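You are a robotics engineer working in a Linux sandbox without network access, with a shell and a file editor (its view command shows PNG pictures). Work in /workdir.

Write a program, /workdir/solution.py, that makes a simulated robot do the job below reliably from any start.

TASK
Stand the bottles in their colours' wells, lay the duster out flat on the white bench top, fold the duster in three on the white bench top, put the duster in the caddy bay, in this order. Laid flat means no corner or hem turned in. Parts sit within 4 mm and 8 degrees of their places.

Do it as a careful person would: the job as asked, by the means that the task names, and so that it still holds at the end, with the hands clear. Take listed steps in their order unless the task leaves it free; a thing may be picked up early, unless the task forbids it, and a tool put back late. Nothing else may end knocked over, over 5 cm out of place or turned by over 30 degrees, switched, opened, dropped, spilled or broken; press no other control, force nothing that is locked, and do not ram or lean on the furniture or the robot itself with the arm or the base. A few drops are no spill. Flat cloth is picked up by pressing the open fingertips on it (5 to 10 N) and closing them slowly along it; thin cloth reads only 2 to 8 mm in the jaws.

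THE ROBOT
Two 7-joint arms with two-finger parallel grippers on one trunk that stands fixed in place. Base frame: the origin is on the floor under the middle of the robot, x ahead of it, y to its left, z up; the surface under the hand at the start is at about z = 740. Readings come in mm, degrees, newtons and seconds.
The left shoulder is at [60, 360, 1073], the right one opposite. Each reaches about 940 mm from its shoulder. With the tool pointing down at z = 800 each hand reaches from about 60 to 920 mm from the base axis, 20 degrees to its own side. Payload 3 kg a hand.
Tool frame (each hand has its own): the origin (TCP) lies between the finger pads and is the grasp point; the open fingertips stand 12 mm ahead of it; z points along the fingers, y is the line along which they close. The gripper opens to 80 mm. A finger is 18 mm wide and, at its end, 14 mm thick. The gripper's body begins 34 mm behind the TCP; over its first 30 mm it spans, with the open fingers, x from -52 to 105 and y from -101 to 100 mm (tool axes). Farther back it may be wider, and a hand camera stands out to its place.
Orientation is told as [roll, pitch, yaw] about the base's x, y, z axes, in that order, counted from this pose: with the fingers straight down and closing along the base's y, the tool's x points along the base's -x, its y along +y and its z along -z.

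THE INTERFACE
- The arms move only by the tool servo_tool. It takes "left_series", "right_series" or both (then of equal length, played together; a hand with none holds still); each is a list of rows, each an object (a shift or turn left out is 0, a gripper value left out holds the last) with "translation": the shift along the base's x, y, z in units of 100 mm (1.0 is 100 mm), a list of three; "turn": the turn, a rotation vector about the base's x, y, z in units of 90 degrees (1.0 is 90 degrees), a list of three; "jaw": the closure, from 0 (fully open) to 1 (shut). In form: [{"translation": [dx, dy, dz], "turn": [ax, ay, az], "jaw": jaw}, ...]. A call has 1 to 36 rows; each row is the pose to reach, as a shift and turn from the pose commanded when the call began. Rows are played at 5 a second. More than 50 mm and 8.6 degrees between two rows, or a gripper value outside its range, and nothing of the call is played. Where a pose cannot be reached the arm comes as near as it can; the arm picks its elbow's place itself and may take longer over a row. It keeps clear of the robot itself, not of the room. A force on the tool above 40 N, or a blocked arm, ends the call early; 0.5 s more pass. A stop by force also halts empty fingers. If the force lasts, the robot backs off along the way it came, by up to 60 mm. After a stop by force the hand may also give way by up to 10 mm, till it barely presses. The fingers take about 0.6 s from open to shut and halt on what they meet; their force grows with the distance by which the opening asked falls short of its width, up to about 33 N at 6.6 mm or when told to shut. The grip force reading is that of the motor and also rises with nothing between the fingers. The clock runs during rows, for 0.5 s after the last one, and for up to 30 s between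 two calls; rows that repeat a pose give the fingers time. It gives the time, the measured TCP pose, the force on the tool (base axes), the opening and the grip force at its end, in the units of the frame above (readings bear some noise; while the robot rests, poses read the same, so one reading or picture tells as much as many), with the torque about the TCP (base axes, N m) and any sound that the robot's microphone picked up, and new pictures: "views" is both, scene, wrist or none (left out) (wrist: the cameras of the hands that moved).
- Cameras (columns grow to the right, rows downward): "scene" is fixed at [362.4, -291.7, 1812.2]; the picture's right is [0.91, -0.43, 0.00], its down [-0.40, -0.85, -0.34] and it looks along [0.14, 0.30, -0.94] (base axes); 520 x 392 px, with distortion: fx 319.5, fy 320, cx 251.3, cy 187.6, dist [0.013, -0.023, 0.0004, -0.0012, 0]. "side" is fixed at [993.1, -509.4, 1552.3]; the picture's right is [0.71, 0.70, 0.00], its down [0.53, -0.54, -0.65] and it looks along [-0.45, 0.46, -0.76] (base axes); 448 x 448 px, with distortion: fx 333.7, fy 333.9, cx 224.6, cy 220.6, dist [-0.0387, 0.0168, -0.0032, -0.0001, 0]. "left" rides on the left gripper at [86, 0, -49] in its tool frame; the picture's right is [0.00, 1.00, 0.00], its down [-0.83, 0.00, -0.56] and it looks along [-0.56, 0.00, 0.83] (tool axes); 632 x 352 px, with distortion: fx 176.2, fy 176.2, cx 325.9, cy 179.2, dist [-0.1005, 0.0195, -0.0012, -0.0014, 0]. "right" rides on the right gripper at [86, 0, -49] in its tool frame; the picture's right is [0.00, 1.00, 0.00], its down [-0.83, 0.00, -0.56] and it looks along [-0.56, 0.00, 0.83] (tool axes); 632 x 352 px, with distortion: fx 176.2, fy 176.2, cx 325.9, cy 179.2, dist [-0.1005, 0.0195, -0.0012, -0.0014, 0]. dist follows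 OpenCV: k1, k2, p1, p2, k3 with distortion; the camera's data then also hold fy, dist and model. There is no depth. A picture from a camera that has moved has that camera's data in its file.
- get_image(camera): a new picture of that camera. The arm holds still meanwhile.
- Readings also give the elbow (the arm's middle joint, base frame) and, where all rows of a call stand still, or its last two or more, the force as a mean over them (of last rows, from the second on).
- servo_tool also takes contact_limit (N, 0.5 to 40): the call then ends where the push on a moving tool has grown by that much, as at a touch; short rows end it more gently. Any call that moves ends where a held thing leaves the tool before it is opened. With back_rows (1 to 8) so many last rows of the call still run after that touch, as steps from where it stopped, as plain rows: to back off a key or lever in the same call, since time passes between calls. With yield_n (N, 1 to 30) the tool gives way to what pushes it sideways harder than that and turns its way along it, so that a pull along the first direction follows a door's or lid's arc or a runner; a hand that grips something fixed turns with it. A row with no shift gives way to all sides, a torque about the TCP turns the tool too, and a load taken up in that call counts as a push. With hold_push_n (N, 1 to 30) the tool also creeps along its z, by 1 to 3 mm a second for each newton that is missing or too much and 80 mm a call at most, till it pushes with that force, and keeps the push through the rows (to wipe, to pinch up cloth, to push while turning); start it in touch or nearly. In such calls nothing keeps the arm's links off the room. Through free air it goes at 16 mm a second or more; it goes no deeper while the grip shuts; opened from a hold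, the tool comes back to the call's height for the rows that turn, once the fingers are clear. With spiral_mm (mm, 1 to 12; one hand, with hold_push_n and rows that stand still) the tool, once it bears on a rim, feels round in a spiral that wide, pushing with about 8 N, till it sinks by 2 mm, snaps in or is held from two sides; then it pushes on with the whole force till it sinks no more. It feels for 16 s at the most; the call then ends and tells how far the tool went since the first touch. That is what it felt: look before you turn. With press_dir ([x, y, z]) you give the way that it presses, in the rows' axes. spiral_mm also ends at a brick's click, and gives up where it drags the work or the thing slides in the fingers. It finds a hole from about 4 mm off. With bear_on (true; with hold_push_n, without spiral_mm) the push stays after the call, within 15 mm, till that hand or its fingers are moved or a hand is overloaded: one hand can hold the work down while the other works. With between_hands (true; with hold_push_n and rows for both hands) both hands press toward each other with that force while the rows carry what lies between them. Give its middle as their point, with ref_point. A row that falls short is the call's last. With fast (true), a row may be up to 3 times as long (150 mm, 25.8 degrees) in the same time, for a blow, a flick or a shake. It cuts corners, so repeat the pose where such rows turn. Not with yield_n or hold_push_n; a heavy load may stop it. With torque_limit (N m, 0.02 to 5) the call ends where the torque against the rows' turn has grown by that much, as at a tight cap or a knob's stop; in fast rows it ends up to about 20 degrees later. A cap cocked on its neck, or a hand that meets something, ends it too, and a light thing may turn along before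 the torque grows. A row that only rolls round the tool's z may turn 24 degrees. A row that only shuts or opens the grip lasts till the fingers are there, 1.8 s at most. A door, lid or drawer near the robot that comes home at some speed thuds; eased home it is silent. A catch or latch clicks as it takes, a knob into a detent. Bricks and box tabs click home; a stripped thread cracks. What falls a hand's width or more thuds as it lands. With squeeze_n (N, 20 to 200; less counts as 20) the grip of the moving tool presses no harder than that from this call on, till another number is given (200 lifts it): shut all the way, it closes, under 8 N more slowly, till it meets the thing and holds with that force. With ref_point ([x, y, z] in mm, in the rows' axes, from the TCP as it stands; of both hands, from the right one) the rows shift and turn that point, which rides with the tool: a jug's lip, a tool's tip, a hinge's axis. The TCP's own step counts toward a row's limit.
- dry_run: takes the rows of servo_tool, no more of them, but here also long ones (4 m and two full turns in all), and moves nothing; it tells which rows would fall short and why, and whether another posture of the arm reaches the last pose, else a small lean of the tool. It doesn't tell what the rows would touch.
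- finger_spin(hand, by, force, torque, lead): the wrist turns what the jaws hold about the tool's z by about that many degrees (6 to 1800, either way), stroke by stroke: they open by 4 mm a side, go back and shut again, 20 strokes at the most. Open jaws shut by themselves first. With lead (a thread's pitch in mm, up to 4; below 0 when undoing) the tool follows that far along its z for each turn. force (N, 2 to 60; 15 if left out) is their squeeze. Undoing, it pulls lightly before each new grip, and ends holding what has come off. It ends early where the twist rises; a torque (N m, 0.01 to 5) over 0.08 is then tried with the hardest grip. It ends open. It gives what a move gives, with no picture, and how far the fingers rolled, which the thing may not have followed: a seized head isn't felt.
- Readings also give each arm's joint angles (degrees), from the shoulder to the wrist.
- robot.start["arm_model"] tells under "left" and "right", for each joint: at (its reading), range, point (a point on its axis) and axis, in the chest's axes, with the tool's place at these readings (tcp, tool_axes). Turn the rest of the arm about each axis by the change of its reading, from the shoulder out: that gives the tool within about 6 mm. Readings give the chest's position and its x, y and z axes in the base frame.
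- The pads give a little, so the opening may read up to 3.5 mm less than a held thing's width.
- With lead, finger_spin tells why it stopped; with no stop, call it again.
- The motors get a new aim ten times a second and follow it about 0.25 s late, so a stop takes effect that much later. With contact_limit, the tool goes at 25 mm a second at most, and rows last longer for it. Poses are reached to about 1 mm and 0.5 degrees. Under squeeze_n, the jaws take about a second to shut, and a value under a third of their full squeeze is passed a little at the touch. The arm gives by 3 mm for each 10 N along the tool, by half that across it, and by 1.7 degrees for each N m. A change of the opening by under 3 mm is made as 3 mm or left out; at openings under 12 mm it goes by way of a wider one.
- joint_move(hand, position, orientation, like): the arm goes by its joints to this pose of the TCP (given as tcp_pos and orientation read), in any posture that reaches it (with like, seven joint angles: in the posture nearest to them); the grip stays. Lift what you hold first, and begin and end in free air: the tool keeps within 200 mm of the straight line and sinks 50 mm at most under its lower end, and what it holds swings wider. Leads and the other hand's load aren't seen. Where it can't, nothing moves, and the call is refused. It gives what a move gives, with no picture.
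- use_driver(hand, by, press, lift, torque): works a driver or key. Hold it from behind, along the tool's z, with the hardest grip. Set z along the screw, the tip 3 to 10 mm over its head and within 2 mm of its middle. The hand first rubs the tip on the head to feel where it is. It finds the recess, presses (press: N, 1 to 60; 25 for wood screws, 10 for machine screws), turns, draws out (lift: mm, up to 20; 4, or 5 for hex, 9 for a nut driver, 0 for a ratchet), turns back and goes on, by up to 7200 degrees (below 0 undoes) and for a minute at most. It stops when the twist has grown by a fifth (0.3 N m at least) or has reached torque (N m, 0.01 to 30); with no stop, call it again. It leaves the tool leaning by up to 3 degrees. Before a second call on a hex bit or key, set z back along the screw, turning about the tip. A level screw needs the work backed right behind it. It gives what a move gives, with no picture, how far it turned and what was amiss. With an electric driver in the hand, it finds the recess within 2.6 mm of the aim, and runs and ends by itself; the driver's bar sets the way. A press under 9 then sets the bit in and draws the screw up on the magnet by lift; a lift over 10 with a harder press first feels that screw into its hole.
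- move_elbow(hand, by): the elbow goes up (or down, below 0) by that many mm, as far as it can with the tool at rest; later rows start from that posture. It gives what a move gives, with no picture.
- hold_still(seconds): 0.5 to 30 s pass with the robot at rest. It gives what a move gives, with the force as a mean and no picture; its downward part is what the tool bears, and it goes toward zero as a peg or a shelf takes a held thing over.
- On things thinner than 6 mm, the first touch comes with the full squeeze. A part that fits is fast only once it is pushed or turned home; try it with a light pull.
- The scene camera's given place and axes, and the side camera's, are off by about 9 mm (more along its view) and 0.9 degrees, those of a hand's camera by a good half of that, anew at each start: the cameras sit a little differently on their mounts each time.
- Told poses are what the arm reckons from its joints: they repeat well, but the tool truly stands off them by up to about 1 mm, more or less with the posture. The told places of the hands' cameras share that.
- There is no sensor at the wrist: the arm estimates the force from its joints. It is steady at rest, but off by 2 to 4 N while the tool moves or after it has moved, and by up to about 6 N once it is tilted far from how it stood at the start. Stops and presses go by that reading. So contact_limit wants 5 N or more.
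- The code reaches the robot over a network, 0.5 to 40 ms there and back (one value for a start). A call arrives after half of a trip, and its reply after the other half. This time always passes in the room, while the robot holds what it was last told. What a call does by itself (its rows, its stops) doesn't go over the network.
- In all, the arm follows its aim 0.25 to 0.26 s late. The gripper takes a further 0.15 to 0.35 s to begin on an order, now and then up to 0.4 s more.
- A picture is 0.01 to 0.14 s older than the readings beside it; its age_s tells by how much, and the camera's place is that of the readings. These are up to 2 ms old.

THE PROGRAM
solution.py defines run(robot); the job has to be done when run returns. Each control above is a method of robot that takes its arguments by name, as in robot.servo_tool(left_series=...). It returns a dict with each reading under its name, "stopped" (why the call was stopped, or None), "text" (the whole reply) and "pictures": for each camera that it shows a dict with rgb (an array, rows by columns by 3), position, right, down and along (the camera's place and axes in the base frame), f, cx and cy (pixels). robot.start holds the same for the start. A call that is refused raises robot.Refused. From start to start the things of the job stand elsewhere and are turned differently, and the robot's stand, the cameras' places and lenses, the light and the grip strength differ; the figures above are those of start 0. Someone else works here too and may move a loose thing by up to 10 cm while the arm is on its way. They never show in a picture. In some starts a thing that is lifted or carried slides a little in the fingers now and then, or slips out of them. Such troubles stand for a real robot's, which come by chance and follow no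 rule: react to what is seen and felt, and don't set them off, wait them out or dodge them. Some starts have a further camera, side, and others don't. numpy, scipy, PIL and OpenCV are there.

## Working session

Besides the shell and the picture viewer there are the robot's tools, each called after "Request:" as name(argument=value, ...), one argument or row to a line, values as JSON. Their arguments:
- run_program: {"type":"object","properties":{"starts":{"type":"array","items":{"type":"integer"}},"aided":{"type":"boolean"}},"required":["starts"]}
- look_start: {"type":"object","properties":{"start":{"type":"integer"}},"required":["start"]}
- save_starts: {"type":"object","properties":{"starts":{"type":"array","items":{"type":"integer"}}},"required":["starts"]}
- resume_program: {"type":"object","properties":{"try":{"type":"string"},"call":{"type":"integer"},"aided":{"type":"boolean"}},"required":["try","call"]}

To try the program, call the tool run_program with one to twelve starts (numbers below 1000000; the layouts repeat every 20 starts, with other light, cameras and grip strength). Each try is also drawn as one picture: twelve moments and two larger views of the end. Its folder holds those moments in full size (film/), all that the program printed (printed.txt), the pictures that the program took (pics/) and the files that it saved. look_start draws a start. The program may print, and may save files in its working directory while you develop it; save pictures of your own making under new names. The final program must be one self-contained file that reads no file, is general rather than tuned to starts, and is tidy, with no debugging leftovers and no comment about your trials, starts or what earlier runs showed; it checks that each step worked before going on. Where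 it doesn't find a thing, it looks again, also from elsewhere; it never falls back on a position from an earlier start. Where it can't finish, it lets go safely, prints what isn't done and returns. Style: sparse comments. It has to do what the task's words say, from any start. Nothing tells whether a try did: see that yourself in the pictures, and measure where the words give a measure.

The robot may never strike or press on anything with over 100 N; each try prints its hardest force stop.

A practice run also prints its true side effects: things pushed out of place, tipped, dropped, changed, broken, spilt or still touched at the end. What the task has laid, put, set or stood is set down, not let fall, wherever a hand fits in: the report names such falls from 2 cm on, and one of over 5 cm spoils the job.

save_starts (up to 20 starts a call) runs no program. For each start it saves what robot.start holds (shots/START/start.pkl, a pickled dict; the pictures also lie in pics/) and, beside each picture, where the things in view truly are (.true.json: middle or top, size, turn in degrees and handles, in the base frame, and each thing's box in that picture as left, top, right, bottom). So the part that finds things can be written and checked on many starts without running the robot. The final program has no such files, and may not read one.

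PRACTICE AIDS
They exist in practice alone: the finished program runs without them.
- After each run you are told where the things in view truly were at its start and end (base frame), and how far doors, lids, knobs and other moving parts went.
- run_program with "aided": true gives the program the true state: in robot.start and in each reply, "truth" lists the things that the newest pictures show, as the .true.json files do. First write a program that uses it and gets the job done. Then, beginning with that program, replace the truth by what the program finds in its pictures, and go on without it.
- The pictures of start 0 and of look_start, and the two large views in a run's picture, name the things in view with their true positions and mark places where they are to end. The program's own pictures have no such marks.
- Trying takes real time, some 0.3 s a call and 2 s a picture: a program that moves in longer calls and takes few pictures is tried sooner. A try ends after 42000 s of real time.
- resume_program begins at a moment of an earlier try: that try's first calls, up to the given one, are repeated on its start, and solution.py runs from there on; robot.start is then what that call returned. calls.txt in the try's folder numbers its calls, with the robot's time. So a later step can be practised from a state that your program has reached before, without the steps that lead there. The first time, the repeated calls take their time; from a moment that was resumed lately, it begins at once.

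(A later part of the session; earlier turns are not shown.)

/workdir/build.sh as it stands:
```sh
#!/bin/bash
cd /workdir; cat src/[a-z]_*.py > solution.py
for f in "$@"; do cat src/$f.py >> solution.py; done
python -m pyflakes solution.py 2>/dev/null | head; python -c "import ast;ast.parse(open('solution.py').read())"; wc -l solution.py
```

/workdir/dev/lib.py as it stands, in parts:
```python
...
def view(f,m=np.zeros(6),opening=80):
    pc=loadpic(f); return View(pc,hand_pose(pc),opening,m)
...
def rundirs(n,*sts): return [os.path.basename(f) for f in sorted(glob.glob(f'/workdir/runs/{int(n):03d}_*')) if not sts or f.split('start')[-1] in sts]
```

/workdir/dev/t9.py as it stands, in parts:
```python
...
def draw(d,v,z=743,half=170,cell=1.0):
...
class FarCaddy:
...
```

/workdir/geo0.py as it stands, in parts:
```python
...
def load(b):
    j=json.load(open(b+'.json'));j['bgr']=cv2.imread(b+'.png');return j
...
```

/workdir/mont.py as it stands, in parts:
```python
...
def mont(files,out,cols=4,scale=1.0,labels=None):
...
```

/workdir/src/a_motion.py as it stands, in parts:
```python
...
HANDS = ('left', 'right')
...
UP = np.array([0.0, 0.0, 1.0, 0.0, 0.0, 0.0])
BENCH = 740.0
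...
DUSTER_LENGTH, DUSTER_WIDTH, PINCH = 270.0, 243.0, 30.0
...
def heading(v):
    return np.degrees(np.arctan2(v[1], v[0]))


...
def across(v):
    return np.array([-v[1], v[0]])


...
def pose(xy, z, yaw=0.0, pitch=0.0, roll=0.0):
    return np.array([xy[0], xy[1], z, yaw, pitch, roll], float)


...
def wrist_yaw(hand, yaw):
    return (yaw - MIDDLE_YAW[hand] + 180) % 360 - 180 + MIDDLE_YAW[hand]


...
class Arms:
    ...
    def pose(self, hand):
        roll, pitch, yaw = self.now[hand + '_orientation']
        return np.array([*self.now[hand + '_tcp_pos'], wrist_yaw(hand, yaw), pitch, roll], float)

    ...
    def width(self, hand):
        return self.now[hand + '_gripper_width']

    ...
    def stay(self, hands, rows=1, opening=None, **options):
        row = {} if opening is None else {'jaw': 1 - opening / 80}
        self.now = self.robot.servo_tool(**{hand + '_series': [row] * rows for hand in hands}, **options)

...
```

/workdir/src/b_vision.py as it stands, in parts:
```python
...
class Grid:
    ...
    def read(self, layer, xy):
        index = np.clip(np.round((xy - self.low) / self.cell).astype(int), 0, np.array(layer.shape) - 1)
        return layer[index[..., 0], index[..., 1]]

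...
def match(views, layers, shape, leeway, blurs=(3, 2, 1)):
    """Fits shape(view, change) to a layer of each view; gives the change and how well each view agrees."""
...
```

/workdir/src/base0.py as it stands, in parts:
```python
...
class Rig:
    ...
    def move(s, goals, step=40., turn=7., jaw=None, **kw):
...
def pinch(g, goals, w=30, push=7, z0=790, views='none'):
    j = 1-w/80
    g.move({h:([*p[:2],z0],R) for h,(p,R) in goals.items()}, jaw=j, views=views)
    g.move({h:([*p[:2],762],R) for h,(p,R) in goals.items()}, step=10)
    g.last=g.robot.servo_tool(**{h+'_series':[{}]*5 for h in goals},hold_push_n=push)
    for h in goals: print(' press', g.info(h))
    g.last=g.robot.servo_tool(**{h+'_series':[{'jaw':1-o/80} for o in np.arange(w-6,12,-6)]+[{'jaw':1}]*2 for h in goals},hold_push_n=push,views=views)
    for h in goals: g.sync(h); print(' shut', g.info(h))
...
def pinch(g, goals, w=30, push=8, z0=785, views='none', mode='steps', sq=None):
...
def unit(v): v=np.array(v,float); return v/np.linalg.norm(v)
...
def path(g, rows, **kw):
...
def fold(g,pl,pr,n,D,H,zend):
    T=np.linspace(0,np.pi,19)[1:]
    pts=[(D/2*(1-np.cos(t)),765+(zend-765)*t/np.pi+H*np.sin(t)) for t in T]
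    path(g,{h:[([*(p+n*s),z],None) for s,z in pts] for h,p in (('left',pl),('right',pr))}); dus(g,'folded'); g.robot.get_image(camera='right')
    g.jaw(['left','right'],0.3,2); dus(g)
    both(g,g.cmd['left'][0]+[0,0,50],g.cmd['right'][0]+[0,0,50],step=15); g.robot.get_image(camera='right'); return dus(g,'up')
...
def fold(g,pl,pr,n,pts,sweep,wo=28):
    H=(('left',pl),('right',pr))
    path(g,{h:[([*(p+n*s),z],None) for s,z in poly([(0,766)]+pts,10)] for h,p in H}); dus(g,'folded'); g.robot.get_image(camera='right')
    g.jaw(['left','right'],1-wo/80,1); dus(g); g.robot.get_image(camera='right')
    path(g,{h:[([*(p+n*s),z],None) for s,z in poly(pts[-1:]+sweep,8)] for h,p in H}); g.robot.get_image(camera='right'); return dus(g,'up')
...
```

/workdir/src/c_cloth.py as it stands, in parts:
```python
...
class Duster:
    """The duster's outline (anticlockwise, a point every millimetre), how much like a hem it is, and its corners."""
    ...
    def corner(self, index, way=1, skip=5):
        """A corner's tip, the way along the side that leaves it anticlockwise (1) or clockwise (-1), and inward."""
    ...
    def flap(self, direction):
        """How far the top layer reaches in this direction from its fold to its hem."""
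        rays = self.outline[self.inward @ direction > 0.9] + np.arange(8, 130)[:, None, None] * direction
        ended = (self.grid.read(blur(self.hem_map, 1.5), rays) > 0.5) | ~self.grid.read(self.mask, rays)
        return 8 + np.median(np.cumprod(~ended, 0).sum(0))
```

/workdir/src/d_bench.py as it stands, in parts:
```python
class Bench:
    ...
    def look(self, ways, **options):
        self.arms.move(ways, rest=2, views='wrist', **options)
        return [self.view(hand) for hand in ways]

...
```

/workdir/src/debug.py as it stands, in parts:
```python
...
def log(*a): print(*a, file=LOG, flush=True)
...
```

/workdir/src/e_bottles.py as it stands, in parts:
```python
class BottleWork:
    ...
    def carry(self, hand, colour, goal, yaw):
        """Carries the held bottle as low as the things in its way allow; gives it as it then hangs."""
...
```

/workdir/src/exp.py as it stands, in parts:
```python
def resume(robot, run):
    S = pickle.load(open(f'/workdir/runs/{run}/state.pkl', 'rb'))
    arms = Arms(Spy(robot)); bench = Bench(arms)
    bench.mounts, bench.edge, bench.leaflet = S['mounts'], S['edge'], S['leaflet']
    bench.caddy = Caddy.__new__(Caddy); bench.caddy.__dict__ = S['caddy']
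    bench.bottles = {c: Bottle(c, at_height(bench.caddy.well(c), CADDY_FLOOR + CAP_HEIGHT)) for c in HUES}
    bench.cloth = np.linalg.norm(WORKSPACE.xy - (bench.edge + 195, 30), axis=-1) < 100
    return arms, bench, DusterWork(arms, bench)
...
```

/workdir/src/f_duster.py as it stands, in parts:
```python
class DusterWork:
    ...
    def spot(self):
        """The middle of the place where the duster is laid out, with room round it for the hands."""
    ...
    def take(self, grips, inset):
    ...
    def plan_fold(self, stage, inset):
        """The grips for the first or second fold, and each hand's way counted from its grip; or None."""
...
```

```bash
cd /workdir && cat > dev/t30.py <<'EOF'
import re,glob,sys,numpy as np
num=r'[-\d.e+]+'
def hands(l):
    out={}
    for m in re.finditer(r'\b([lr])\d+ \[([^\]]*)\]\[([^\]]*)\] F\[[^\]]*\] w=([\d.-]+)',l):
        out[m[1]]=(np.array(m[2].split(),float),np.array(m[3].split(),float),float(m[4]))
    return out
for pat in sys.argv[1:]:
  for r in sorted(glob.glob(f'/workdir/runs/{pat}*')):
    try: L=open(r+'/log.txt').read().split('\n')
    except FileNotFoundError: continue
    C=None;cur=None
    for l in L:
        if 'TRUE duster' in l:
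            C=np.array(eval(re.search(r'\[\[.*\]\]',l)[0]))
            if cur and 'rel' in cur:
                inw=cur['rel']['l'][0][:2]-cur['pin']['l'][0][:2]; run=np.linalg.norm(inw); inw/=run
                s=f"{r[-11:]} #{cur['n']} {cur['tag']} run{run:.0f} "
                ks=[]
                for h in 'lr':
                    p=cur['pin'][h][0][:2]; k=np.linalg.norm(cur['C'][:,:2]-p,axis=1).argmin(); ks.append(k)
                    d=p-cur['C'][k,:2]
                    s+=f"| m={d@inw:4.1f} side={abs(d[0]*inw[1]-d[1]*inw[0]):3.0f} z0={cur['C'][k,2]-740:2.0f} w={cur['pin'][h][2]}>{cur['rel'][h][2]} end={(C[k,:2]-cur['rel'][h][0][:2])@inw:4.0f} z={C[k,2]-740:2.0f} "
                s+=f"| k{ks} span {np.linalg.norm(cur['C'][ks[0]]-cur['C'][ks[1]]):.0f}"
                o=[k for k in range(4) if k not in ks]; s+=f" farshift {((C[o]-cur['C'][o])[:,:2]@inw).round()}"
                print(s); cur=None
        m=re.match(r' *fold(\[.*\])$',l)
        if m: cur={'tag':m[1]}
        if cur is not None and '!!' in l:
            if 'pin' in cur:
                s=f"{r[-11:]} #{cur['n']} {cur['tag']} MISS   "
                for h in 'lr':
                    p,o,w=cur['pin'][h]; k=np.linalg.norm(cur['C'][:,:2]-p[:2],axis=1).argmin(); d=p[:2]-cur['C'][k,:2]; a=np.radians(o[0])
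                    s+=f"| m={abs(-d[0]*np.sin(a)+d[1]*np.cos(a)):4.1f} side={abs(d[0]*np.cos(a)+d[1]*np.sin(a)):3.0f} z0={cur['C'][k,2]-740:2.0f} w={w}>{cur['last'][h][2]}"
                print(s)
            cur=None
        if cur is not None and re.match(r' *#\d+ t=',l):
            H=hands(l)
            if len(H)==2:
                if 'pin' not in cur and H['l'][2]<10: cur['pin']=H; cur['C']=C; cur['n']=l.split()[0][1:]
                elif 'pin' in cur and 'rel' not in cur and H['l'][2]>12: cur['rel']=cur['last']
                cur['last']=H
EOF
python dev/t30.py 030 033 035
```

```text
030_start41 #169 [0] run106 | m=17.7 side= 15 z0= 4 w=3.2>2.7 end=  25 z=19 | m=13.2 side= 10 z0=13 w=4.3>4.1 end=  18 z=21 | k[np.int64(2), np.int64(1)] span 263 farshift [-10. -10.]
030_start41 #180 [1] run119 | m=15.4 side= 15 z0=13 w=4.1>4.1 end=  -9 z=24 | m=12.5 side= 19 z0=15 w=3.2>2.7 end=   5 z=27 | k[np.int64(3), np.int64(0)] span 265 farshift [  2. -10.]
030_start43 #273 [0] run107 | m=12.3 side= 12 z0=22 w=4.1>4.1 end=  33 z=18 | m=17.1 side= 16 z0= 5 w=3.5>3.2 end=  23 z=17 | k[np.int64(1), np.int64(2)] span 263 farshift [-8. -8.]
030_start43 #284 [1] run118 | m=14.0 side= 20 z0= 2 w=3.8>3.5 end= -17 z=20 | m= 8.7 side=  6 z0= 9 w=4.6>3.8 end=   7 z=25 | k[np.int64(0), np.int64(3)] span 254 farshift [-4. 18.]
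030_start45 #245 [0] run108 | m=16.3 side= 16 z0=11 w=3.3>3.0 end=  17 z=23 | m=17.4 side= 18 z0= 5 w=4.4>3.7 end=   3 z=18 | k[np.int64(3), np.int64(0)] span 258 farshift [ -5. -25.]
030_start45 #255 [1] run120 | m=15.6 side= 19 z0= 5 w=4.1>2.2 end=  -0 z=12 | m=10.2 side=  9 z0=26 w=4.4>4.1 end=  14 z=26 | k[np.int64(2), np.int64(1)] span 260 farshift [-15.  11.]
030_start46 #152 [0] run106 | m=18.4 side= 19 z0= 6 w=3.4>2.5 end=  18 z=18 | m= 9.5 side= 10 z0=18 w=3.1>2.5 end=  31 z= 8 | k[np.int64(2), np.int64(1)] span 260 farshift [-12.  -8.]
030_start46 #162 [1] run119 | m=15.7 side= 18 z0= 2 w=3.7>3.4 end=   0 z=35 | m=14.3 side= 18 z0=13 w=3.1>2.8 end=   0 z=21 | k[np.int64(3), np.int64(0)] span 264 farshift [  5. -15.]
030_start52 #188 [0] run108 | m=12.8 side= 11 z0=14 w=4.3>4.1 end=  28 z=19 | m=18.3 side= 16 z0= 6 w=4.3>3.8 end=  28 z=15 | k[np.int64(1), np.int64(2)] span 265 farshift [-10.  -9.]
030_start52 #198 [1] run119 | m=13.9 side= 19 z0=12 w=4.1>3.5 end=  -0 z=23 | m=16.6 side= 19 z0=10 w=2.7>2.4 end=   2 z=18 | k[np.int64(0), np.int64(3)] span 264 farshift [ 2. -5.]
030_start54 #164 [0] run107 | m=12.3 side= 12 z0=19 w=3.7>3.4 end=  53 z=17 | m=17.2 side= 18 z0= 6 w=4.0>3.4 end=  20 z=17 | k[np.int64(1), np.int64(2)] span 263 farshift [-14.  -9.]
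030_start54 #175 [1] run118 | m=15.7 side= 18 z0= 2 w=4.0>4.0 end=  22 z= 7 | m=14.3 side= 20 z0= 8 w=4.3>4.0 end=  34 z=17 | k[np.int64(0), np.int64(3)] span 262 farshift [87. 13.]
033_start43 #160 [0] run108 | m=15.9 side= 13 z0=11 w=3.8>3.5 end=  40 z=20 | m=18.7 side= 17 z0= 4 w=2.6>2.3 end=  16 z=15 | k[np.int64(1), np.int64(2)] span 269 farshift [-14. -10.]
033_start43 #172 [0] run118 | m=15.7 side= 18 z0= 2 w=3.8>3.2 end= -11 z=21 | m= 9.1 side= 12 z0=10 w=3.5>3.2 end=  -0 z=20 | k[np.int64(0), np.int64(3)] span 258 farshift [17. -8.]
033_start44 #442 [0] run107 | m=19.5 side= 15 z0= 2 w=3.1>2.9 end=  21 z=18 | m=17.2 side= 17 z0= 2 w=4.8>4.3 end=   7 z=46 | k[np.int64(2), np.int64(1)] span 260 farshift [-4. -9.]
033_start44 #453 [0] run119 | m=15.4 side= 15 z0= 2 w=3.6>3.4 end=   3 z=32 | m=16.5 side= 17 z0= 2 w=3.6>3.1 end=  10 z=23 | k[np.int64(3), np.int64(0)] span 265 farshift [9. 4.]
033_start47 #190 [0] run107 | m=18.0 side= 17 z0= 9 w=4.8>4.4 end=  31 z=12 | m=18.6 side= 16 z0= 2 w=3.6>3.2 end=  13 z=14 | k[np.int64(3), np.int64(0)] span 267 farshift [-17. -15.]
033_start47 #202 [0] run120 | m=15.3 side= 15 z0= 4 w=8.0>4.2 end=  21 z=29 | m=13.0 side= 12 z0=18 w=4.0>3.6 end=   9 z=39 | k[np.int64(2), np.int64(1)] span 266 farshift [ 7. 37.]
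033_start48 #197 [0] run121 | m=17.1 side= 15 z0= 2 w=4.1>3.7 end=  23 z=21 | m=19.4 side= 14 z0= 6 w=3.7>3.6 end=  20 z=20 | k[np.int64(0), np.int64(1)] span 241 farshift [-28. -12.]
033_start48 #208 [0] run131 | m=14.2 side= 11 z0=15 w=4.1>3.9 end=  30 z=10 | m=17.0 side= 16 z0= 5 w=3.7>3.6 end=  11 z=26 | k[np.int64(3), np.int64(2)] span 243 farshift [23. 32.]
033_start49 #131 [0] MISS   | m=18.1 side= 20 z0=11 w=0.0>0.0| m=19.2 side= 15 z0= 5 w=6.3>5.8
033_start49 #143 [1] run106 | m=20.7 side= 17 z0= 8 w=4.1>3.2 end=  32 z=29 | m=17.2 side= 17 z0= 5 w=4.1>3.7 end=  22 z=19 | k[np.int64(1), np.int64(2)] span 260 farshift [-13. -12.]
033_start49 #154 [0] run118 | m=14.5 side= 17 z0= 2 w=3.9>3.4 end= -15 z=23 | m=10.6 side= 15 z0=13 w=4.1>3.1 end=  24 z=14 | k[np.int64(0), np.int64(3)] span 263 farshift [ 9. 27.]
033_start50 #178 [0] run106 | m=16.4 side= 16 z0=11 w=4.2>3.5 end=  28 z=13 | m=17.4 side= 15 z0= 2 w=3.9>3.4 end=  27 z=19 | k[np.int64(3), np.int64(0)] span 267 farshift [-13. -16.]
033_start50 #189 [0] run118 | m=17.1 side= 17 z0= 3 w=3.9>3.5 end=  32 z=17 | m=15.0 side= 12 z0=12 w=4.2>4.0 end=   4 z=24 | k[np.int64(2), np.int64(1)] span 269 farshift [ 9. 34.]
033_start51 #224 [0] run108 | m=17.0 side= 15 z0= 8 w=4.2>4.2 end=  25 z=24 | m=17.6 side= 17 z0= 2 w=3.4>3.0 end=  20 z=19 | k[np.int64(3), np.int64(0)] span 266 farshift [-18. -11.]
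033_start51 #236 [0] MISS   | m=16.7 side= 15 z0= 5 w=3.4>3.0| m=15.3 side= 21 z0=12 w=3.4>0.8
033_start51 #437 [0] run108 | m= 3.9 side= 13 z0=19 w=3.4>3.0 end=  41 z= 6 | m=18.1 side= 17 z0= 8 w=3.4>3.0 end=  16 z=21 | k[np.int64(3), np.int64(0)] span 259 farshift [-7. -8.]
033_start51 #448 [0] run118 | m=14.9 side= 17 z0=10 w=4.2>3.4 end=  28 z= 9 | m=19.0 side= 16 z0= 5 w=3.8>3.8 end=  10 z=18 | k[np.int64(2), np.int64(1)] span 262 farshift [ 1. 46.]
033_start53 #168 [0] run119 | m=16.6 side= 17 z0= 2 w=4.1>3.4 end= -33 z=23 | m=16.6 side= 21 z0= 7 w=3.6>3.4 end=  35 z=29 | k[np.int64(0), np.int64(1)] span 237 farshift [-17. -14.]
033_start53 #408 [0] run120 | m=18.4 side= 14 z0= 2 w=3.9>3.6 end=  14 z=20 | m=18.6 side= 16 z0= 3 w=4.1>3.4 end=  33 z=21 | k[np.int64(0), np.int64(1)] span 237 farshift [-11. -12.]
033_start53 #419 [0] run132 | m=17.5 side= 15 z0= 6 w=4.1>1.5 end=  -6 z=36 | m=16.4 side= 20 z0= 3 w=4.1>3.4 end=  12 z=20 | k[np.int64(3), np.int64(2)] span 239 farshift [-14.  18.]
033_start55 #188 [0] run107 | m=13.5 side= 10 z0=15 w=4.3>4.0 end=  20 z=22 | m=18.4 side= 17 z0= 2 w=4.3>3.6 end=  28 z=18 | k[np.int64(1), np.int64(2)] span 265 farshift [ -9. -11.]
033_start55 #199 [0] run118 | m=14.2 side= 18 z0= 2 w=4.3>3.6 end=  -8 z=25 | m=13.9 side=  9 z0=15 w=4.0>4.0 end=  -9 z=13 | k[np.int64(0), np.int64(3)] span 257 farshift [-11.   7.]
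033_start56 #158 [0] run107 | m=14.9 side= 17 z0=16 w=3.8>3.5 end=  28 z=10 | m=16.5 side= 17 z0= 2 w=4.6>4.5 end=  25 z=16 | k[np.int64(3), np.int64(0)] span 264 farshift [-14. -14.]
033_start56 #170 [0] run119 | m=15.3 side= 17 z0= 4 w=3.4>2.9 end=  28 z=16 | m=15.5 side= 12 z0=12 w=4.6>4.2 end=  10 z=22 | k[np.int64(2), np.int64(1)] span 267 farshift [20. 33.]
033_start58 #245 [0] run120 | m=15.8 side= 15 z0= 2 w=3.8>3.6 end=  12 z=21 | m=17.9 side= 18 z0= 9 w=2.2>1.9 end= -30 z=16 | k[np.int64(0), np.int64(1)] span 244 farshift [-12. -14.]
033_start58 #314 [0] run119 | m=17.5 side= 13 z0= 5 w=3.6>2.9 end=  28 z=26 | m=19.2 side= 16 z0= 4 w=3.8>3.6 end=  17 z=17 | k[np.int64(3), np.int64(2)] span 244 farshift [ -9. -11.]
033_start58 #325 [0] run131 | m=18.5 side= 18 z0= 3 w=4.6>3.4 end=  16 z=19 | m=15.6 side= 19 z0= 3 w=3.8>2.9 end=  24 z=33 | k[np.int64(0), np.int64(1)] span 247 farshift [ 7. 19.]
033_start59 #134 [0] MISS   | m=17.7 side= 19 z0=10 w=3.2>0.0| m=18.2 side= 16 z0= 4 w=2.9>2.5
033_start59 #448 [3] run114 | m=18.6 side= 17 z0= 9 w=2.5>2.3 end= -32 z=19 | m=10.1 side= 11 z0=21 w=3.8>3.6 end= -28 z=18 | k[np.int64(0), np.int64(1)] span 242 farshift [-16. -13.]
033_start59 #521 [0] run119 | m=18.8 side= 16 z0= 2 w=6.7>3.0 end= -27 z=30 | m=14.4 side= 21 z0= 3 w=4.2>3.8 end= -33 z=12 | k[np.int64(0), np.int64(1)] span 248 farshift [-13. -12.]
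035_start42 #158 [0,0] run107 | m=19.1 side= 16 z0= 6 w=4.4>3.9 end=  32 z=20 | m=19.0 side= 16 z0= 2 w=4.4>3.6 end=  22 z=18 | k[np.int64(3), np.int64(0)] span 264 farshift [-14. -10.]
035_start42 #170 [1,0] MISS   | m=18.5 side= 17 z0= 4 w=7.5>3.9| m=17.6 side= 21 z0=10 w=2.8>0.0
035_start42 #182 [1,1] run116 | m=17.2 side= 20 z0= 8 w=4.2>4.0 end= -11 z=24 | m=20.9 side= 17 z0= 6 w=3.6>2.8 end= -29 z=30 | k[np.int64(2), np.int64(1)] span 261 farshift [30. 39.]
035_start42 #244 [0,0] run108 | m=19.0 side= 16 z0= 6 w=4.6>4.2 end=  17 z=35 | m=17.7 side= 18 z0= 6 w=3.9>3.1 end=  40 z=31 | k[np.int64(2), np.int64(1)] span 265 farshift [ -4. -16.]
035_start42 #291 [0,0] run107 | m=18.7 side= 16 z0= 2 w=4.8>4.2 end=  10 z=31 | m=18.5 side= 15 z0= 2 w=8.5>3.9 end=  18 z=30 | k[np.int64(2), np.int64(1)] span 266 farshift [-28. -13.]
035_start42 #352 [0,0] run129 | m=17.0 side= 10 z0=12 w=3.7>3.5 end= -10 z=15 | m=17.4 side= 18 z0= 9 w=7.2>6.6 end= -43 z=10 | k[np.int64(2), np.int64(3)] span 243 farshift [-25. -24.]
035_start42 #434 [0,0] run128 | m=18.6 side= 17 z0= 2 w=4.1>3.6 end=  30 z=14 | m=19.4 side= 16 z0= 3 w=3.3>2.8 end=  42 z=21 | k[np.int64(2), np.int64(3)] span 245 farshift [-30. -12.]
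035_start42 #445 [1,0] run139 | m=15.3 side= 17 z0=11 w=8.0>3.2 end=  20 z= 2 | m=15.6 side= 18 z0= 3 w=4.0>3.5 end=  10 z=10 | k[np.int64(1), np.int64(0)] span 245 farshift [36. 90.]
035_start43 #170 [0,0] run108 | m=17.7 side= 22 z0=10 w=3.8>2.9 end=  40 z=10 | m=19.8 side= 16 z0= 6 w=4.3>3.8 end=  22 z=21 | k[np.int64(1), np.int64(2)] span 265 farshift [-11. -11.]
035_start43 #182 [1,0] run118 | m=16.1 side= 19 z0= 2 w=4.3>4.3 end= -25 z=20 | m=13.8 side= 15 z0=11 w=4.3>4.1 end=   9 z=22 | k[np.int64(0), np.int64(3)] span 264 farshift [-3.  8.]
035_start44 #309 [0,0] run127 | m=17.0 side= 16 z0= 2 w=3.6>3.0 end=  44 z=22 | m=17.5 side= 17 z0= 2 w=4.6>4.0 end=  13 z=10 | k[np.int64(3), np.int64(2)] span 246 farshift [-15.  -7.]
035_start44 #320 [1,0] run139 | m=16.9 side= 15 z0= 3 w=7.0>3.6 end=  -2 z=27 | m=16.8 side= 12 z0=13 w=8.2>3.8 end=  -2 z=30 | k[np.int64(0), np.int64(1)] span 247 farshift [-10.  55.]
035_start45 #184 [0,0] run107 | m=16.8 side= 17 z0=11 w=3.3>3.0 end=  47 z=13 | m=18.2 side= 18 z0= 2 w=3.7>3.3 end=  19 z=20 | k[np.int64(3), np.int64(0)] span 265 farshift [-15.  -8.]
035_start45 #195 [1,0] run118 | m=18.1 side= 16 z0= 3 w=3.7>3.3 end= -33 z=39 | m=16.7 side= 20 z0= 9 w=3.7>3.0 end= -33 z=30 | k[np.int64(2), np.int64(1)] span 268 farshift [27. 40.]
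035_start48 #209 [0,0] run107 | m=18.1 side= 14 z0=10 w=4.8>4.2 end=  25 z=23 | m=20.8 side= 14 z0= 2 w=3.7>3.6 end=  33 z=15 | k[np.int64(3), np.int64(0)] span 263 farshift [-20. -13.]
035_start48 #221 [1,0] run118 | m=16.3 side= 17 z0= 6 w=4.2>3.7 end=  14 z=28 | m=16.2 side= 20 z0= 9 w=4.1>3.2 end=  23 z=34 | k[np.int64(2), np.int64(1)] span 268 farshift [47. 25.]
035_start51 #333 [0,0] run108 | m=17.8 side= 18 z0=10 w=3.8>3.4 end=  30 z=17 | m=17.8 side= 17 z0= 4 w=3.8>3.4 end=  33 z=17 | k[np.int64(1), np.int64(2)] span 268 farshift [-14. -12.]
035_start51 #344 [1,0] run118 | m=18.3 side= 15 z0= 2 w=4.2>4.2 end=  39 z= 7 | m=18.2 side= 16 z0= 7 w=3.8>3.0 end=  29 z=10 | k[np.int64(0), np.int64(3)] span 267 farshift [61. 34.]
035_start52 #130 [0,0] MISS   | m=19.0 side= 21 z0=11 w=3.5>2.7| m=19.8 side= 16 z0= 3 w=4.9>4.3
035_start52 #141 [0,1] run106 | m=21.3 side= 17 z0= 5 w=4.1>3.8 end= -16 z=15 | m=17.3 side= 17 z0= 3 w=4.1>3.8 end= -20 z=14 | k[np.int64(1), np.int64(2)] span 260 farshift [-12. -11.]
035_start52 #215 [0,0] run108 | m=17.1 side= 17 z0= 2 w=4.3>3.5 end=  24 z=21 | m=20.5 side= 13 z0= 2 w=3.8>3.8 end=  24 z=25 | k[np.int64(0), np.int64(3)] span 266 farshift [ -4. -21.]
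035_start52 #226 [1,0] run119 | m=18.8 side= 11 z0=12 w=4.1>3.8 end=  -7 z=18 | m=17.2 side= 17 z0= 4 w=4.3>3.8 end=  -6 z=28 | k[np.int64(1), np.int64(2)] span 266 farshift [-20.  14.]
035_start53 #194 [0,0] run127 | m=19.5 side= 15 z0= 2 w=4.3>3.5 end=   6 z=26 | m=18.1 side= 19 z0= 5 w=4.1>3.5 end= -43 z=15 | k[np.int64(0), np.int64(1)] span 246 farshift [-16. -11.]
035_start53 #265 [0,0] MISS   | m=17.5 side= 17 z0= 2 w=0.0>0.0| m=19.7 side= 15 z0= 3 w=3.4>3.4
035_start53 #276 [0,1] run125 | m=20.6 side= 11 z0= 2 w=3.9>3.4 end=  20 z=26 | m=17.9 side= 17 z0= 2 w=3.6>3.5 end=  48 z= 8 | k[np.int64(3), np.int64(2)] span 236 farshift [-17.  -8.]
035_start53 #287 [1,0] MISS   | m=18.4 side= 16 z0= 3 w=2.9>2.7| m=17.4 side= 18 z0= 2 w=3.6>3.6
035_start53 #345 [0,0] run128 | m=18.7 side= 16 z0= 7 w=4.3>3.6 end=  22 z=13 | m=16.9 side= 12 z0=12 w=7.4>3.6 end=  41 z=21 | k[np.int64(0), np.int64(1)] span 246 farshift [-11.  -9.]
035_start53 #356 [1,0] MISS   | m=18.7 side= 17 z0=11 w=3.1>2.9| m=18.4 side= 16 z0= 2 w=2.7>2.7
035_start53 #367 [1,1] run136 | m=21.3 side= 14 z0= 9 w=4.6>4.3 end=  32 z= 4 | m=16.6 side= 18 z0= 2 w=4.8>4.6 end=  20 z= 8 | k[np.int64(3), np.int64(2)] span 237 farshift [38. 69.]
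035_start54 #177 [0,0] run129 | m=16.2 side= 17 z0= 2 w=4.0>3.7 end= -17 z=18 | m=19.0 side= 17 z0= 4 w=4.3>3.1 end= -23 z=15 | k[np.int64(0), np.int64(1)] span 247 farshift [-27. -11.]
035_start54 #249 [0,0] run128 | m=18.2 side= 16 z0= 2 w=4.3>3.7 end= -29 z=13 | m=18.1 side= 15 z0= 4 w=3.4>2.8 end= -21 z=14 | k[np.int64(3), np.int64(2)] span 245 farshift [-26. -12.]
035_start54 #323 [0,0] run127 | m=17.3 side= 17 z0=10 w=4.3>3.7 end= -20 z=15 | m=16.4 side= 10 z0=12 w=4.0>3.7 end= -30 z=14 | k[np.int64(0), np.int64(1)] span 244 farshift [-14.  -8.]
035_start54 #384 [0,0] run107 | m=17.6 side= 15 z0=11 w=3.7>3.4 end=  33 z=16 | m=10.7 side= 16 z0=10 w=4.7>3.7 end=  12 z=23 | k[np.int64(0), np.int64(3)] span 261 farshift [-12.  -6.]
035_start54 #395 [1,0] run118 | m=16.8 side= 17 z0= 6 w=4.7>4.0 end=  -5 z=22 | m=17.9 side= 16 z0= 7 w=4.0>3.7 end=   8 z=33 | k[np.int64(1), np.int64(2)] span 262 farshift [ 6. -3.]
035_start57 #191 [0,0] MISS   | m=17.0 side= 17 z0= 2 w=3.6>3.4| m=17.8 side= 16 z0= 6 w=0.0>0.0
035_start57 #203 [0,1] run126 | m=15.0 side= 19 z0= 4 w=4.5>4.2 end=  12 z=12 | m=20.7 side= 19 z0= 5 w=4.2>3.4 end= -37 z=23 | k[np.int64(0), np.int64(1)] span 241 farshift [-10. -10.]
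035_start57 #277 [0,0] run107 | m=15.8 side= 16 z0=13 w=3.9>3.6 end=  36 z=17 | m=17.4 side=  9 z0=11 w=3.4>2.8 end=  21 z=19 | k[np.int64(0), np.int64(3)] span 263 farshift [-17. -10.]
035_start57 #288 [1,0] run118 | m=16.7 side= 17 z0=10 w=4.5>3.4 end=  24 z=24 | m=17.5 side= 15 z0= 5 w=3.9>3.6 end=  -4 z=29 | k[np.int64(1), np.int64(2)] span 266 farshift [39. -6.]
035_start58 #191 [0,0] run108 | m=15.2 side= 16 z0=14 w=4.3>4.3 end=  27 z= 8 | m=18.9 side= 16 z0= 2 w=4.3>4.1 end=  22 z=15 | k[np.int64(3), np.int64(0)] span 265 farshift [-15. -15.]
035_start58 #202 [1,0] run117 | m=16.7 side= 16 z0=12 w=4.6>4.1 end=  25 z= 9 | m=16.7 side= 17 z0= 4 w=4.3>4.1 end=  38 z= 9 | k[np.int64(2), np.int64(1)] span 267 farshift [33. 34.]
035_start59 #182 [0,0] MISS   | m=18.2 side= 20 z0=10 w=0.0>0.0| m=18.9 side= 16 z0= 3 w=3.6>3.4
035_start59 #193 [0,1] run105 | m=21.0 side= 18 z0= 7 w=4.2>4.2 end= -19 z=26 | m=17.1 side= 18 z0= 2 w=3.8>3.6 end=  -9 z=14 | k[np.int64(1), np.int64(2)] span 260 farshift [-14. -25.]
035_start59 #363 [0,0] run108 | m=17.5 side= 16 z0= 2 w=6.5>3.0 end=  27 z=16 | m=19.1 side= 14 z0= 2 w=3.4>3.4 end=  23 z=26 | k[np.int64(0), np.int64(3)] span 268 farshift [-12. -15.]
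035_start59 #374 [1,0] run118 | m=17.6 side= 14 z0= 2 w=6.8>3.6 end=  29 z=13 | m=17.7 side= 15 z0= 2 w=4.2>4.0 end=  19 z=23 | k[np.int64(1), np.int64(2)] span 267 farshift [27. 24.]
```

```bash
cd /workdir && cat > src/run_x.py <<'EOF'
def run(robot):
    global PINCH
    import json
    P = json.load(open('/workdir/dev/par.json')); par = P['list'][P['k'] % len(P['list'])]; P['k'] += 1; json.dump(P, open('/workdir/dev/par.json', 'w'))
    print(par)
    arms, bench, d = resume(robot, P['run'])
    d.near = d.spot(); duster = d.look()
    crosswise = abs(duster.long_axis[1]) > 0.7
    d.span, d.depth = (DUSTER_LENGTH, DUSTER_WIDTH)[::1 if crosswise else -1]
    PINCH = par['open']; inset = par['inset']
    if 'fold' in par: d.FOLD = par['fold']
    def shot():
        arms.stay(HANDS, views='wrist'); [bench.view(h) for h in HANDS]
    for stage in range(par.get('stages', 1)):
        grips, ways = d.plan_fold(stage, inset)
        places = d.take(grips, inset); print([arms.width(h) for h in HANDS])
        d.carry({hand: places[hand] + way[:3] for hand, way in ways.items()}, step=9); shot()
        arms.stay(HANDS, opening=par.get('rel', 50)); shot()
        arms.move({hand: places[hand] + (way[2] + way[3]) / 2 for hand, way in ways.items()}, step=8); shot()
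        arms.move({hand: places[hand] + way[3:-1] for hand, way in ways.items()}, step=8); shot()
        arms.move({hand: places[hand] + way[-1] for hand, way in ways.items()}, step=8)
        d.near = d.near + unit(ways['left'][0, :2]) * d.depth / 6
        d.look(); d.duster.flap((1 - 2 * stage, 0))
EOF
echo '{"run":"035_start54","k":0,"list":[{"open":30,"inset":4},{"open":22,"inset":3}]}' > dev/par.json; ./build.sh debug exp run_x; cat mont.py
```

```text
1610 solution.py
import sys,cv2,numpy as np
def mont(files,out,cols=4,scale=1.0,labels=None):
    ims=[cv2.imread(f) if isinstance(f,str) else f for f in files]
    ims=[cv2.resize(i,None,fx=scale,fy=scale,interpolation=cv2.INTER_AREA if scale<1 else cv2.INTER_CUBIC) for i in ims]
    h=max(i.shape[0] for i in ims);w=max(i.shape[1] for i in ims)
    rows=(len(ims)+cols-1)//cols
    M=np.zeros((rows*h,cols*w,3),np.uint8)
    for k,i in enumerate(ims):
        i=i.copy()
        lab=labels[k] if labels else (files[k][-22:] if isinstance(files[k],str) else str(k))
        cv2.putText(i,lab,(2,12),0,0.4,(255,0,0),1)
        M[k//cols*h:k//cols*h+i.shape[0],k%cols*w:k%cols*w+i.shape[1]]=i
    cv2.imwrite(out,M)
if __name__=='__main__':
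    mont(sys.argv[4:],sys.argv[1],int(sys.argv[2]),float(sys.argv[3]))
```

Request:
resume_program(
  try="035_start54",
  call=169,
  aided=true,
)

```text
start 54: the program ran to its end; ended at 419 s after 18 calls; force stops 0; side effects: none; picture: runs/036_start54/film.png
truly, at the start (base frame, mm): glass cleaner bottle middle [567.0, 467.0, 818.0], turned 15.0 degrees; bath cleaner bottle middle [678.0, 294.0, 818.0], turned 91.0 degrees; wood polish bottle middle [825.0, 348.0, 818.0], turned 26.0 degrees; air freshener bottle middle [443.0, 402.0, 818.0], turned 13.0 degrees; duster middle [450.0, 167.0, 757.0], its own corners [[473.0, 179.0, 743.0], [548.0, 95.0, 742.0], [421.0, 68.0, 745.0], [361.0, 220.0, 748.0]], 41% lying open; white bench top top [695.0, 0.0, 740.0], turned -90.0 degrees; caddy bay top [525.0, -263.0, 744.0], turned -90.0 degrees; caddy middle [525.0, -300.0, 767.0], turned -90.0 degrees; caddy leaflet middle [899.0, 48.0, 873.0], turned -104.0 degrees
truly, at the end (base frame, mm): glass cleaner bottle middle [640.0, -374.0, 822.0], turned 10.0 degrees; bath cleaner bottle middle [564.0, -374.0, 822.0], turned 91.0 degrees; wood polish bottle middle [486.0, -374.0, 822.0], turned 27.0 degrees; air freshener bottle middle [408.0, -375.0, 822.0], turned 9.0 degrees; duster middle [513.0, 85.0, 746.0], its own corners [[491.0, 218.0, 758.0], [476.0, -13.0, 756.0], [593.0, -51.0, 743.0], [621.0, 192.0, 751.0]], 62% lying open; white bench top top [695.0, 0.0, 740.0], turned -90.0 degrees; caddy bay top [525.0, -263.0, 744.0], turned -90.0 degrees; caddy leaflet middle [899.0, 48.0, 873.0], turned -104.0 degrees
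{'open': 30, 'inset': 4}
L1 273x250 o=1.00/1.0 c4 k0 b0 z11; <-3> [3.7, 2.8]
L18 268x177 o=0.63/0.62 c4 k247 b0 z32; flap 35
```

```bash
cd /workdir && ls runs/036_start54/; cat > dev/jaws.py <<'EOF'
from lib import *
# jaws.py run_dir scale first count
ims=[];labs=[]
for run in sys.argv[4:]:
  run=os.path.basename(glob.glob(f'/workdir/runs/{run}*')[0])
  for h in 'lr':
    fs=sorted(os.path.basename(f)[1:4] for f in glob.glob(f'/workdir/runs/{run}/v*l.pkl'))[int(sys.argv[2]):][:int(sys.argv[3])]
    for f in fs:
        v=load(run,f+h); ims.append(v.picture['rgb'][100:330,180:470,::-1]); labs.append(run[:3]+' '+f+h)
mont(ims,'../v/a.png',int(sys.argv[3]),float(sys.argv[1]),labs)
EOF
cd dev; python jaws.py 1.1 1 4 036
```

```text
calls.txt
film
film.png
log.txt
looks.pkl
pics
printed.txt
solution.py
v001r.pkl
v003l.pkl
v003r.pkl
v009l.pkl
v009r.pkl
v011l.pkl
v011r.pkl
v013l.pkl
v013r.pkl
v015l.pkl
v015r.pkl
v018r.pkl
```

View /workdir/v/a.png

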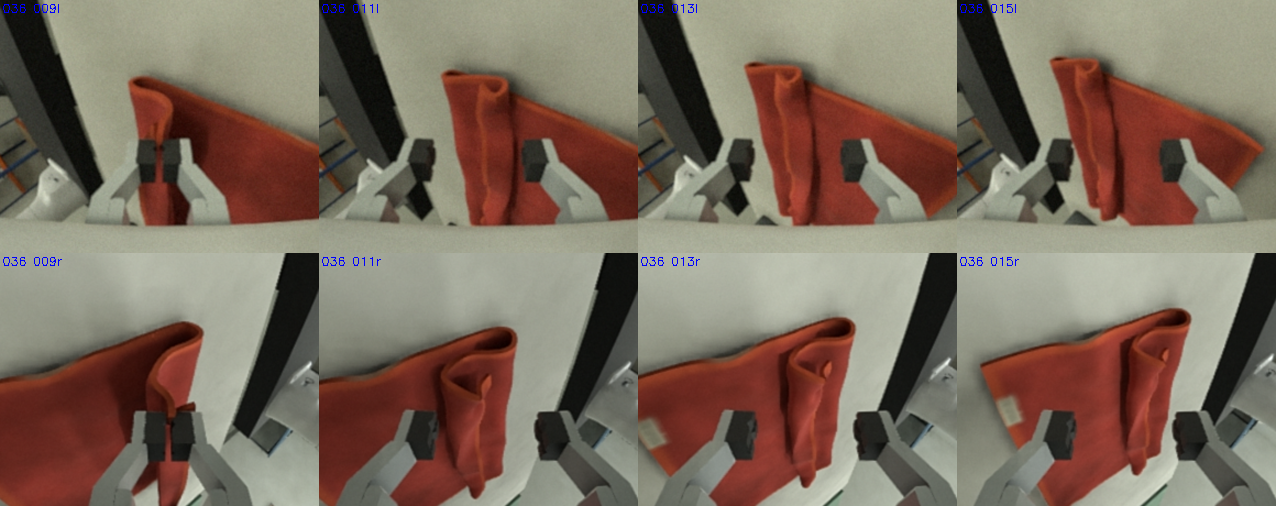

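Request:
resume_program(
  try="035_start54",
  call=169,
  aided=true,
)

```text
start 54: the program crashed; ended at 401 s after 8 calls; force stops 0; side effects: hk duster is still touched; picture: runs/037_start54/film.png
truly, at the start (base frame, mm): glass cleaner bottle middle [567.0, 467.0, 818.0], turned 15.0 degrees; bath cleaner bottle middle [678.0, 294.0, 818.0], turned 91.0 degrees; wood polish bottle middle [825.0, 348.0, 818.0], turned 26.0 degrees; air freshener bottle middle [443.0, 402.0, 818.0], turned 13.0 degrees; duster middle [450.0, 167.0, 757.0], its own corners [[473.0, 179.0, 743.0], [548.0, 95.0, 742.0], [421.0, 68.0, 745.0], [361.0, 220.0, 748.0]], 41% lying open; white bench top top [695.0, 0.0, 740.0], turned -90.0 degrees; caddy bay top [525.0, -263.0, 744.0], turned -90.0 degrees; caddy middle [525.0, -300.0, 767.0], turned -90.0 degrees; caddy leaflet middle [899.0, 48.0, 873.0], turned -104.0 degrees
truly, at the end (base frame, mm): glass cleaner bottle middle [640.0, -374.0, 822.0], turned 10.0 degrees; bath cleaner bottle middle [564.0, -374.0, 822.0], turned 91.0 degrees; wood polish bottle middle [486.0, -374.0, 822.0], turned 27.0 degrees; air freshener bottle middle [408.0, -375.0, 822.0], turned 9.0 degrees; duster middle [487.0, 94.0, 743.0], its own corners [[379.0, 217.0, 751.0], [352.0, -23.0, 744.0], [614.0, -33.0, 743.0], [623.0, 212.0, 751.0]], 98% lying open; white bench top top [695.0, 0.0, 740.0], turned -90.0 degrees; caddy bay top [525.0, -263.0, 744.0], turned -90.0 degrees; caddy middle [525.0, -300.0, 767.0], turned -90.0 degrees
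{'open': 22, 'inset': 3}
L1 272x251 o=1.00/1.0 c4 k0 b0 z11; <-3> #8 t=401.3 l2 [380.  199.6 765.5][-94.  -0.   0.] F[ 0. -1. -2.] w=4.0 q3=-6 r2 [372.5 -14.4 764.8][86. -0.  0.] F[ 0. -1. -0.] w=0.6 q3=32 SLIP
!! Retry  in carry:1225 call 8
Traceback (most recent call last):
  File "solution.py", line 1603, in run
    places = d.take(grips, inset); print([arms.width(h) for h in HANDS])
  File "solution.py", line 1559, in w
    print(f(*a), end=' '); return g(self, *a, **k)
                                  ~^^^^^^^^^^^^^^^
  File "solution.py", line 1505, in w
    try: r = f(*a, **k)
             ~^^^^^^^^^
  File "solution.py", line 1206, in take
    self.pinch(places)
    ~~~~~~~~~~^^^^^^^^
  File "solution.py", line 1505, in w
    try: r = f(*a, **k)
             ~^^^^^^^^^
  File "solution.py", line 1221, in pinch
    self.carry({hand: self.arms.pose(hand) + 12 * UP for hand in places}, step=6)
    ~~~~~~~~~~^^^^^^^^^^^^^^^^^^^^^^^^^^^^^^^^^^^^^^^^^^^^^^^^^^^^^^^^^^^^^^^^^^^
  File "solution.py", line 1225, in carry
    raise Retry
<run_path>.Retry
```

```bash
cd /workdir/dev; python jaws.py 1.1 1 4 037
```

```text
Traceback (most recent call last):
  File "/workdir/dev/jaws.py", line 10, in <module>
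    mont(ims,'../v/a.png',int(sys.argv[3]),float(sys.argv[1]),labs)
    ~~~~^^^^^^^^^^^^^^^^^^^^^^^^^^^^^^^^^^^^^^^^^^^^^^^^^^^^^^^^^^^
  File "/workdir/mont.py", line 5, in mont
    h=max(i.shape[0] for i in ims);w=max(i.shape[1] for i in ims)
ValueError: max() iterable argument is empty
```

View /workdir/v/a.png

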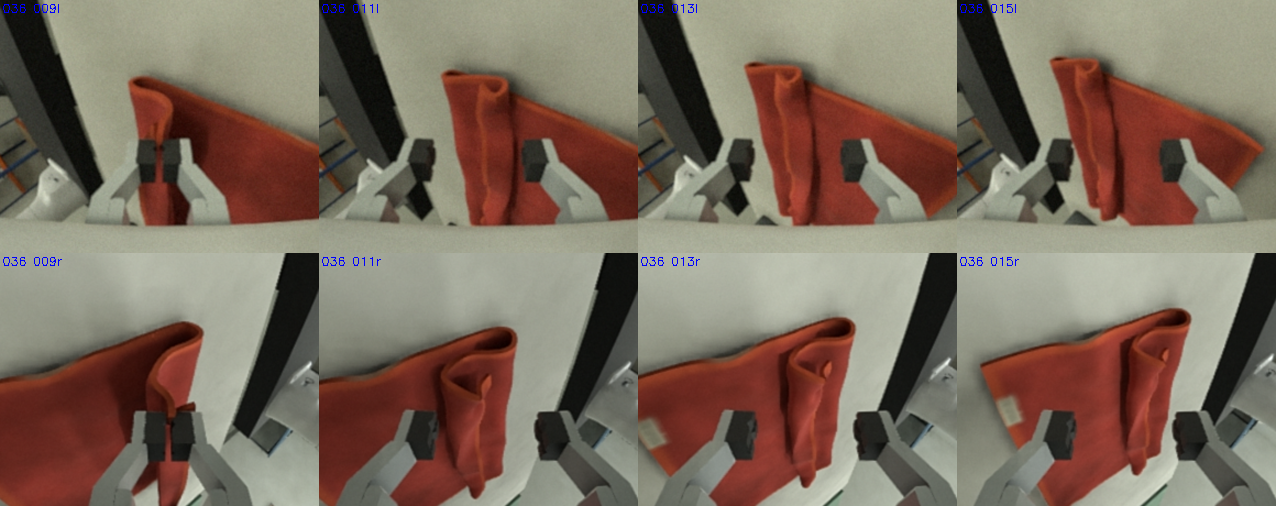

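```bash
cd /workdir && cat > src/run_x.py <<'EOF'
def xfold(arms, bench, d, stage, par):
    duster, sense = d.duster, 1 - 2 * stage
    a, b = (duster.corners[(duster.outline[duster.corners] @ (sense, side * sense)).argmin()] for side in (-1, 1))
    along = unit(duster.outline[b] - duster.outline[a]); inward = across(along)
    ends = sorted(((a, 1), (b, -1)), key=lambda e: -duster.outline[e[0]][1])
    skew = par.get('skew', 0); s, m = par.get('at', (15, 19))
    places, ways = {}, {}
    def shot():
        arms.stay(HANDS, views='wrist'); [bench.view(h) for h in HANDS]
    def plan(tips):
        for hand, (index, way), tip in zip(HANDS, ends, tips):
            xy = tip + s * way * along + m * inward; yaw = wrist_yaw(hand, heading(way * along))
            places[hand] = pose(xy, BENCH + 14, yaw - way * skew)
            ways[hand] = np.array([pose(xy + run * inward + slack * way * along, BENCH + z, yaw - way * sk, pitch, -way * lean)
                                   for run, z, lean, sk, pitch, slack in [(list(r) + [0, 0, 0])[:6] for r in par['fold'][stage]]])
    tips = [duster.corner(i, w)[0] for i, w in ends]; plan(tips)
    views = bench.look({hand: [place + 140 * UP, place + 70 * UP] for hand, place in places.items()}, opening=par.get('open', 30))
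    for k, view in enumerate(views):
        close = Duster([view], tips[k], bench.caddy)
        gaps = np.linalg.norm(close.outline[close.corners] - tips[k], axis=1)
        if gaps.min() < 10: tips[k] = close.corner(close.corners[gaps.argmin()])[0]
    plan(tips)
    d.pinch(places); print([arms.width(h) for h in HANDS], end=' ')
    n = par.get('n', 3)
    d.carry({hand: way[:n] for hand, way in ways.items()}, step=9); print([arms.width(h) for h in HANDS], end=' '); shot()
    arms.stay(HANDS, opening=par.get('rel', 50), views='wrist'); [bench.view(h) for h in HANDS]
    arms.move({hand: way[n:] for hand, way in ways.items()}, step=par.get('step', 8))
    d.near = d.near + inward * d.depth / 6
    d.look(); d.duster.flap((sense, 0))
def run(robot):
    import json
    P = json.load(open('/workdir/dev/par.json')); par = P['list'][P['k'] % len(P['list'])]; P['k'] += 1; json.dump(P, open('/workdir/dev/par.json', 'w'))
    print(par.get('name'), end=' ')
    arms, bench, d = resume(robot, P['run'])
    d.near = d.spot(); duster = d.look()
    crosswise = abs(duster.long_axis[1]) > 0.7
    d.span, d.depth = (DUSTER_LENGTH, DUSTER_WIDTH)[::1 if crosswise else -1]
    try:
        for stage in range(len(par['fold'])): xfold(arms, bench, d, stage, par)
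    except Retry: pass
EOF
cat > dev/par.json <<'EOF'
{"run":"035_start54","k":0,"list":[
{"name":"diag","skew":45,"at":[18,18],"fold":[[[24,60,0,30,5,1],[72,73,20,0,15,2],[120,56,35,-10,15,2],[160,61,35,-10,15],[160,90,0]]]},
{"name":"high","fold":[[[24,60,0],[72,82,20],[118,70,42],[160,72,42],[160,90,0]]]},
{"name":"slack","fold":[[[24,60,0,0,0,10],[76,73,20,0,0,15],[128,56,35,0,0,3],[171,61,35],[171,90,0]]]}
]}
EOF
./build.sh debug exp run_x; cat > dev/xs.py <<'EOF'
from t9 import *
ims=[];labs=[]
for n in sys.argv[1:]:
  run=rundirs(n)[0]
  fs=sorted(os.path.basename(f)[1:4] for f in glob.glob(f'/workdir/runs/{run}/v*l.pkl'))
  L=pickle.load(open(f'/workdir/runs/{run}/looks.pkl','rb'))
  for (k0,_),(k,mid) in zip(L,L[1:]):
    g=[f for f in fs if k0<int(f)<k][1:3]
    if len(g)<2: continue
    for h in 'lr':
      for f in g:
        v=load(run,f+h); ims.append(v.picture['rgb'][110:330,205:445,::-1]); labs.append(run[:3]+' '+f+h)
    v=load(run,f'{k:03d}?'); d=Duster([v],mid,FarCaddy())
    ims.append(draw(d,v,half=154,cell=1.4)); labs.append(f'{v.T.get("duster",{}).get("lies_open")}')
mont(ims,'../v/a.png',5,1,labs)
EOF
```

```text
1627 solution.py
```

Request:
resume_program(
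  try="035_start54",
  call=169,
  aided=true,
)

```text
start 54: the program ran to its end; ended at 401 s after 6 calls; force stops 0; side effects: hk duster is still touched; picture: runs/038_start54/film.png
truly, at the start (base frame, mm): glass cleaner bottle middle [567.0, 467.0, 818.0], turned 15.0 degrees; bath cleaner bottle middle [678.0, 294.0, 818.0], turned 91.0 degrees; wood polish bottle middle [825.0, 348.0, 818.0], turned 26.0 degrees; air freshener bottle middle [443.0, 402.0, 818.0], turned 13.0 degrees; duster middle [450.0, 167.0, 757.0], its own corners [[473.0, 179.0, 743.0], [548.0, 95.0, 742.0], [421.0, 68.0, 745.0], [361.0, 220.0, 748.0]], 41% lying open; white bench top top [695.0, 0.0, 740.0], turned -90.0 degrees; caddy bay top [525.0, -263.0, 744.0], turned -90.0 degrees; caddy middle [525.0, -300.0, 767.0], turned -90.0 degrees; caddy leaflet middle [899.0, 48.0, 873.0], turned -104.0 degrees
truly, at the end (base frame, mm): glass cleaner bottle middle [640.0, -374.0, 822.0], turned 10.0 degrees; bath cleaner bottle middle [564.0, -374.0, 822.0], turned 91.0 degrees; wood polish bottle middle [486.0, -374.0, 822.0], turned 27.0 degrees; air freshener bottle middle [408.0, -375.0, 822.0], turned 9.0 degrees; duster middle [488.0, 87.0, 743.0], its own corners [[366.0, 208.0, 742.0], [371.0, -20.0, 743.0], [617.0, -38.0, 743.0], [623.0, 206.0, 751.0]], 97% lying open; white bench top top [695.0, 0.0, 740.0], turned -90.0 degrees; caddy bay top [525.0, -263.0, 744.0], turned -90.0 degrees; caddy middle [525.0, -300.0, 767.0], turned -90.0 degrees
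diag L1 272x250 o=1.00/1.0 c4 k0 b0 z11; #6 t=401.0 l2 [383.3 197.2 764.9][-138.   -0.   -0.] F[ 2.  0. -1.] w=0.6 q3=-12 r2 [375.1 -10.8 764. ][132.  -0.   0.] F[ 0. -1. -2.] w=4.0 q3=38 SLIP
!! Retry  in carry:1225 call 6
```

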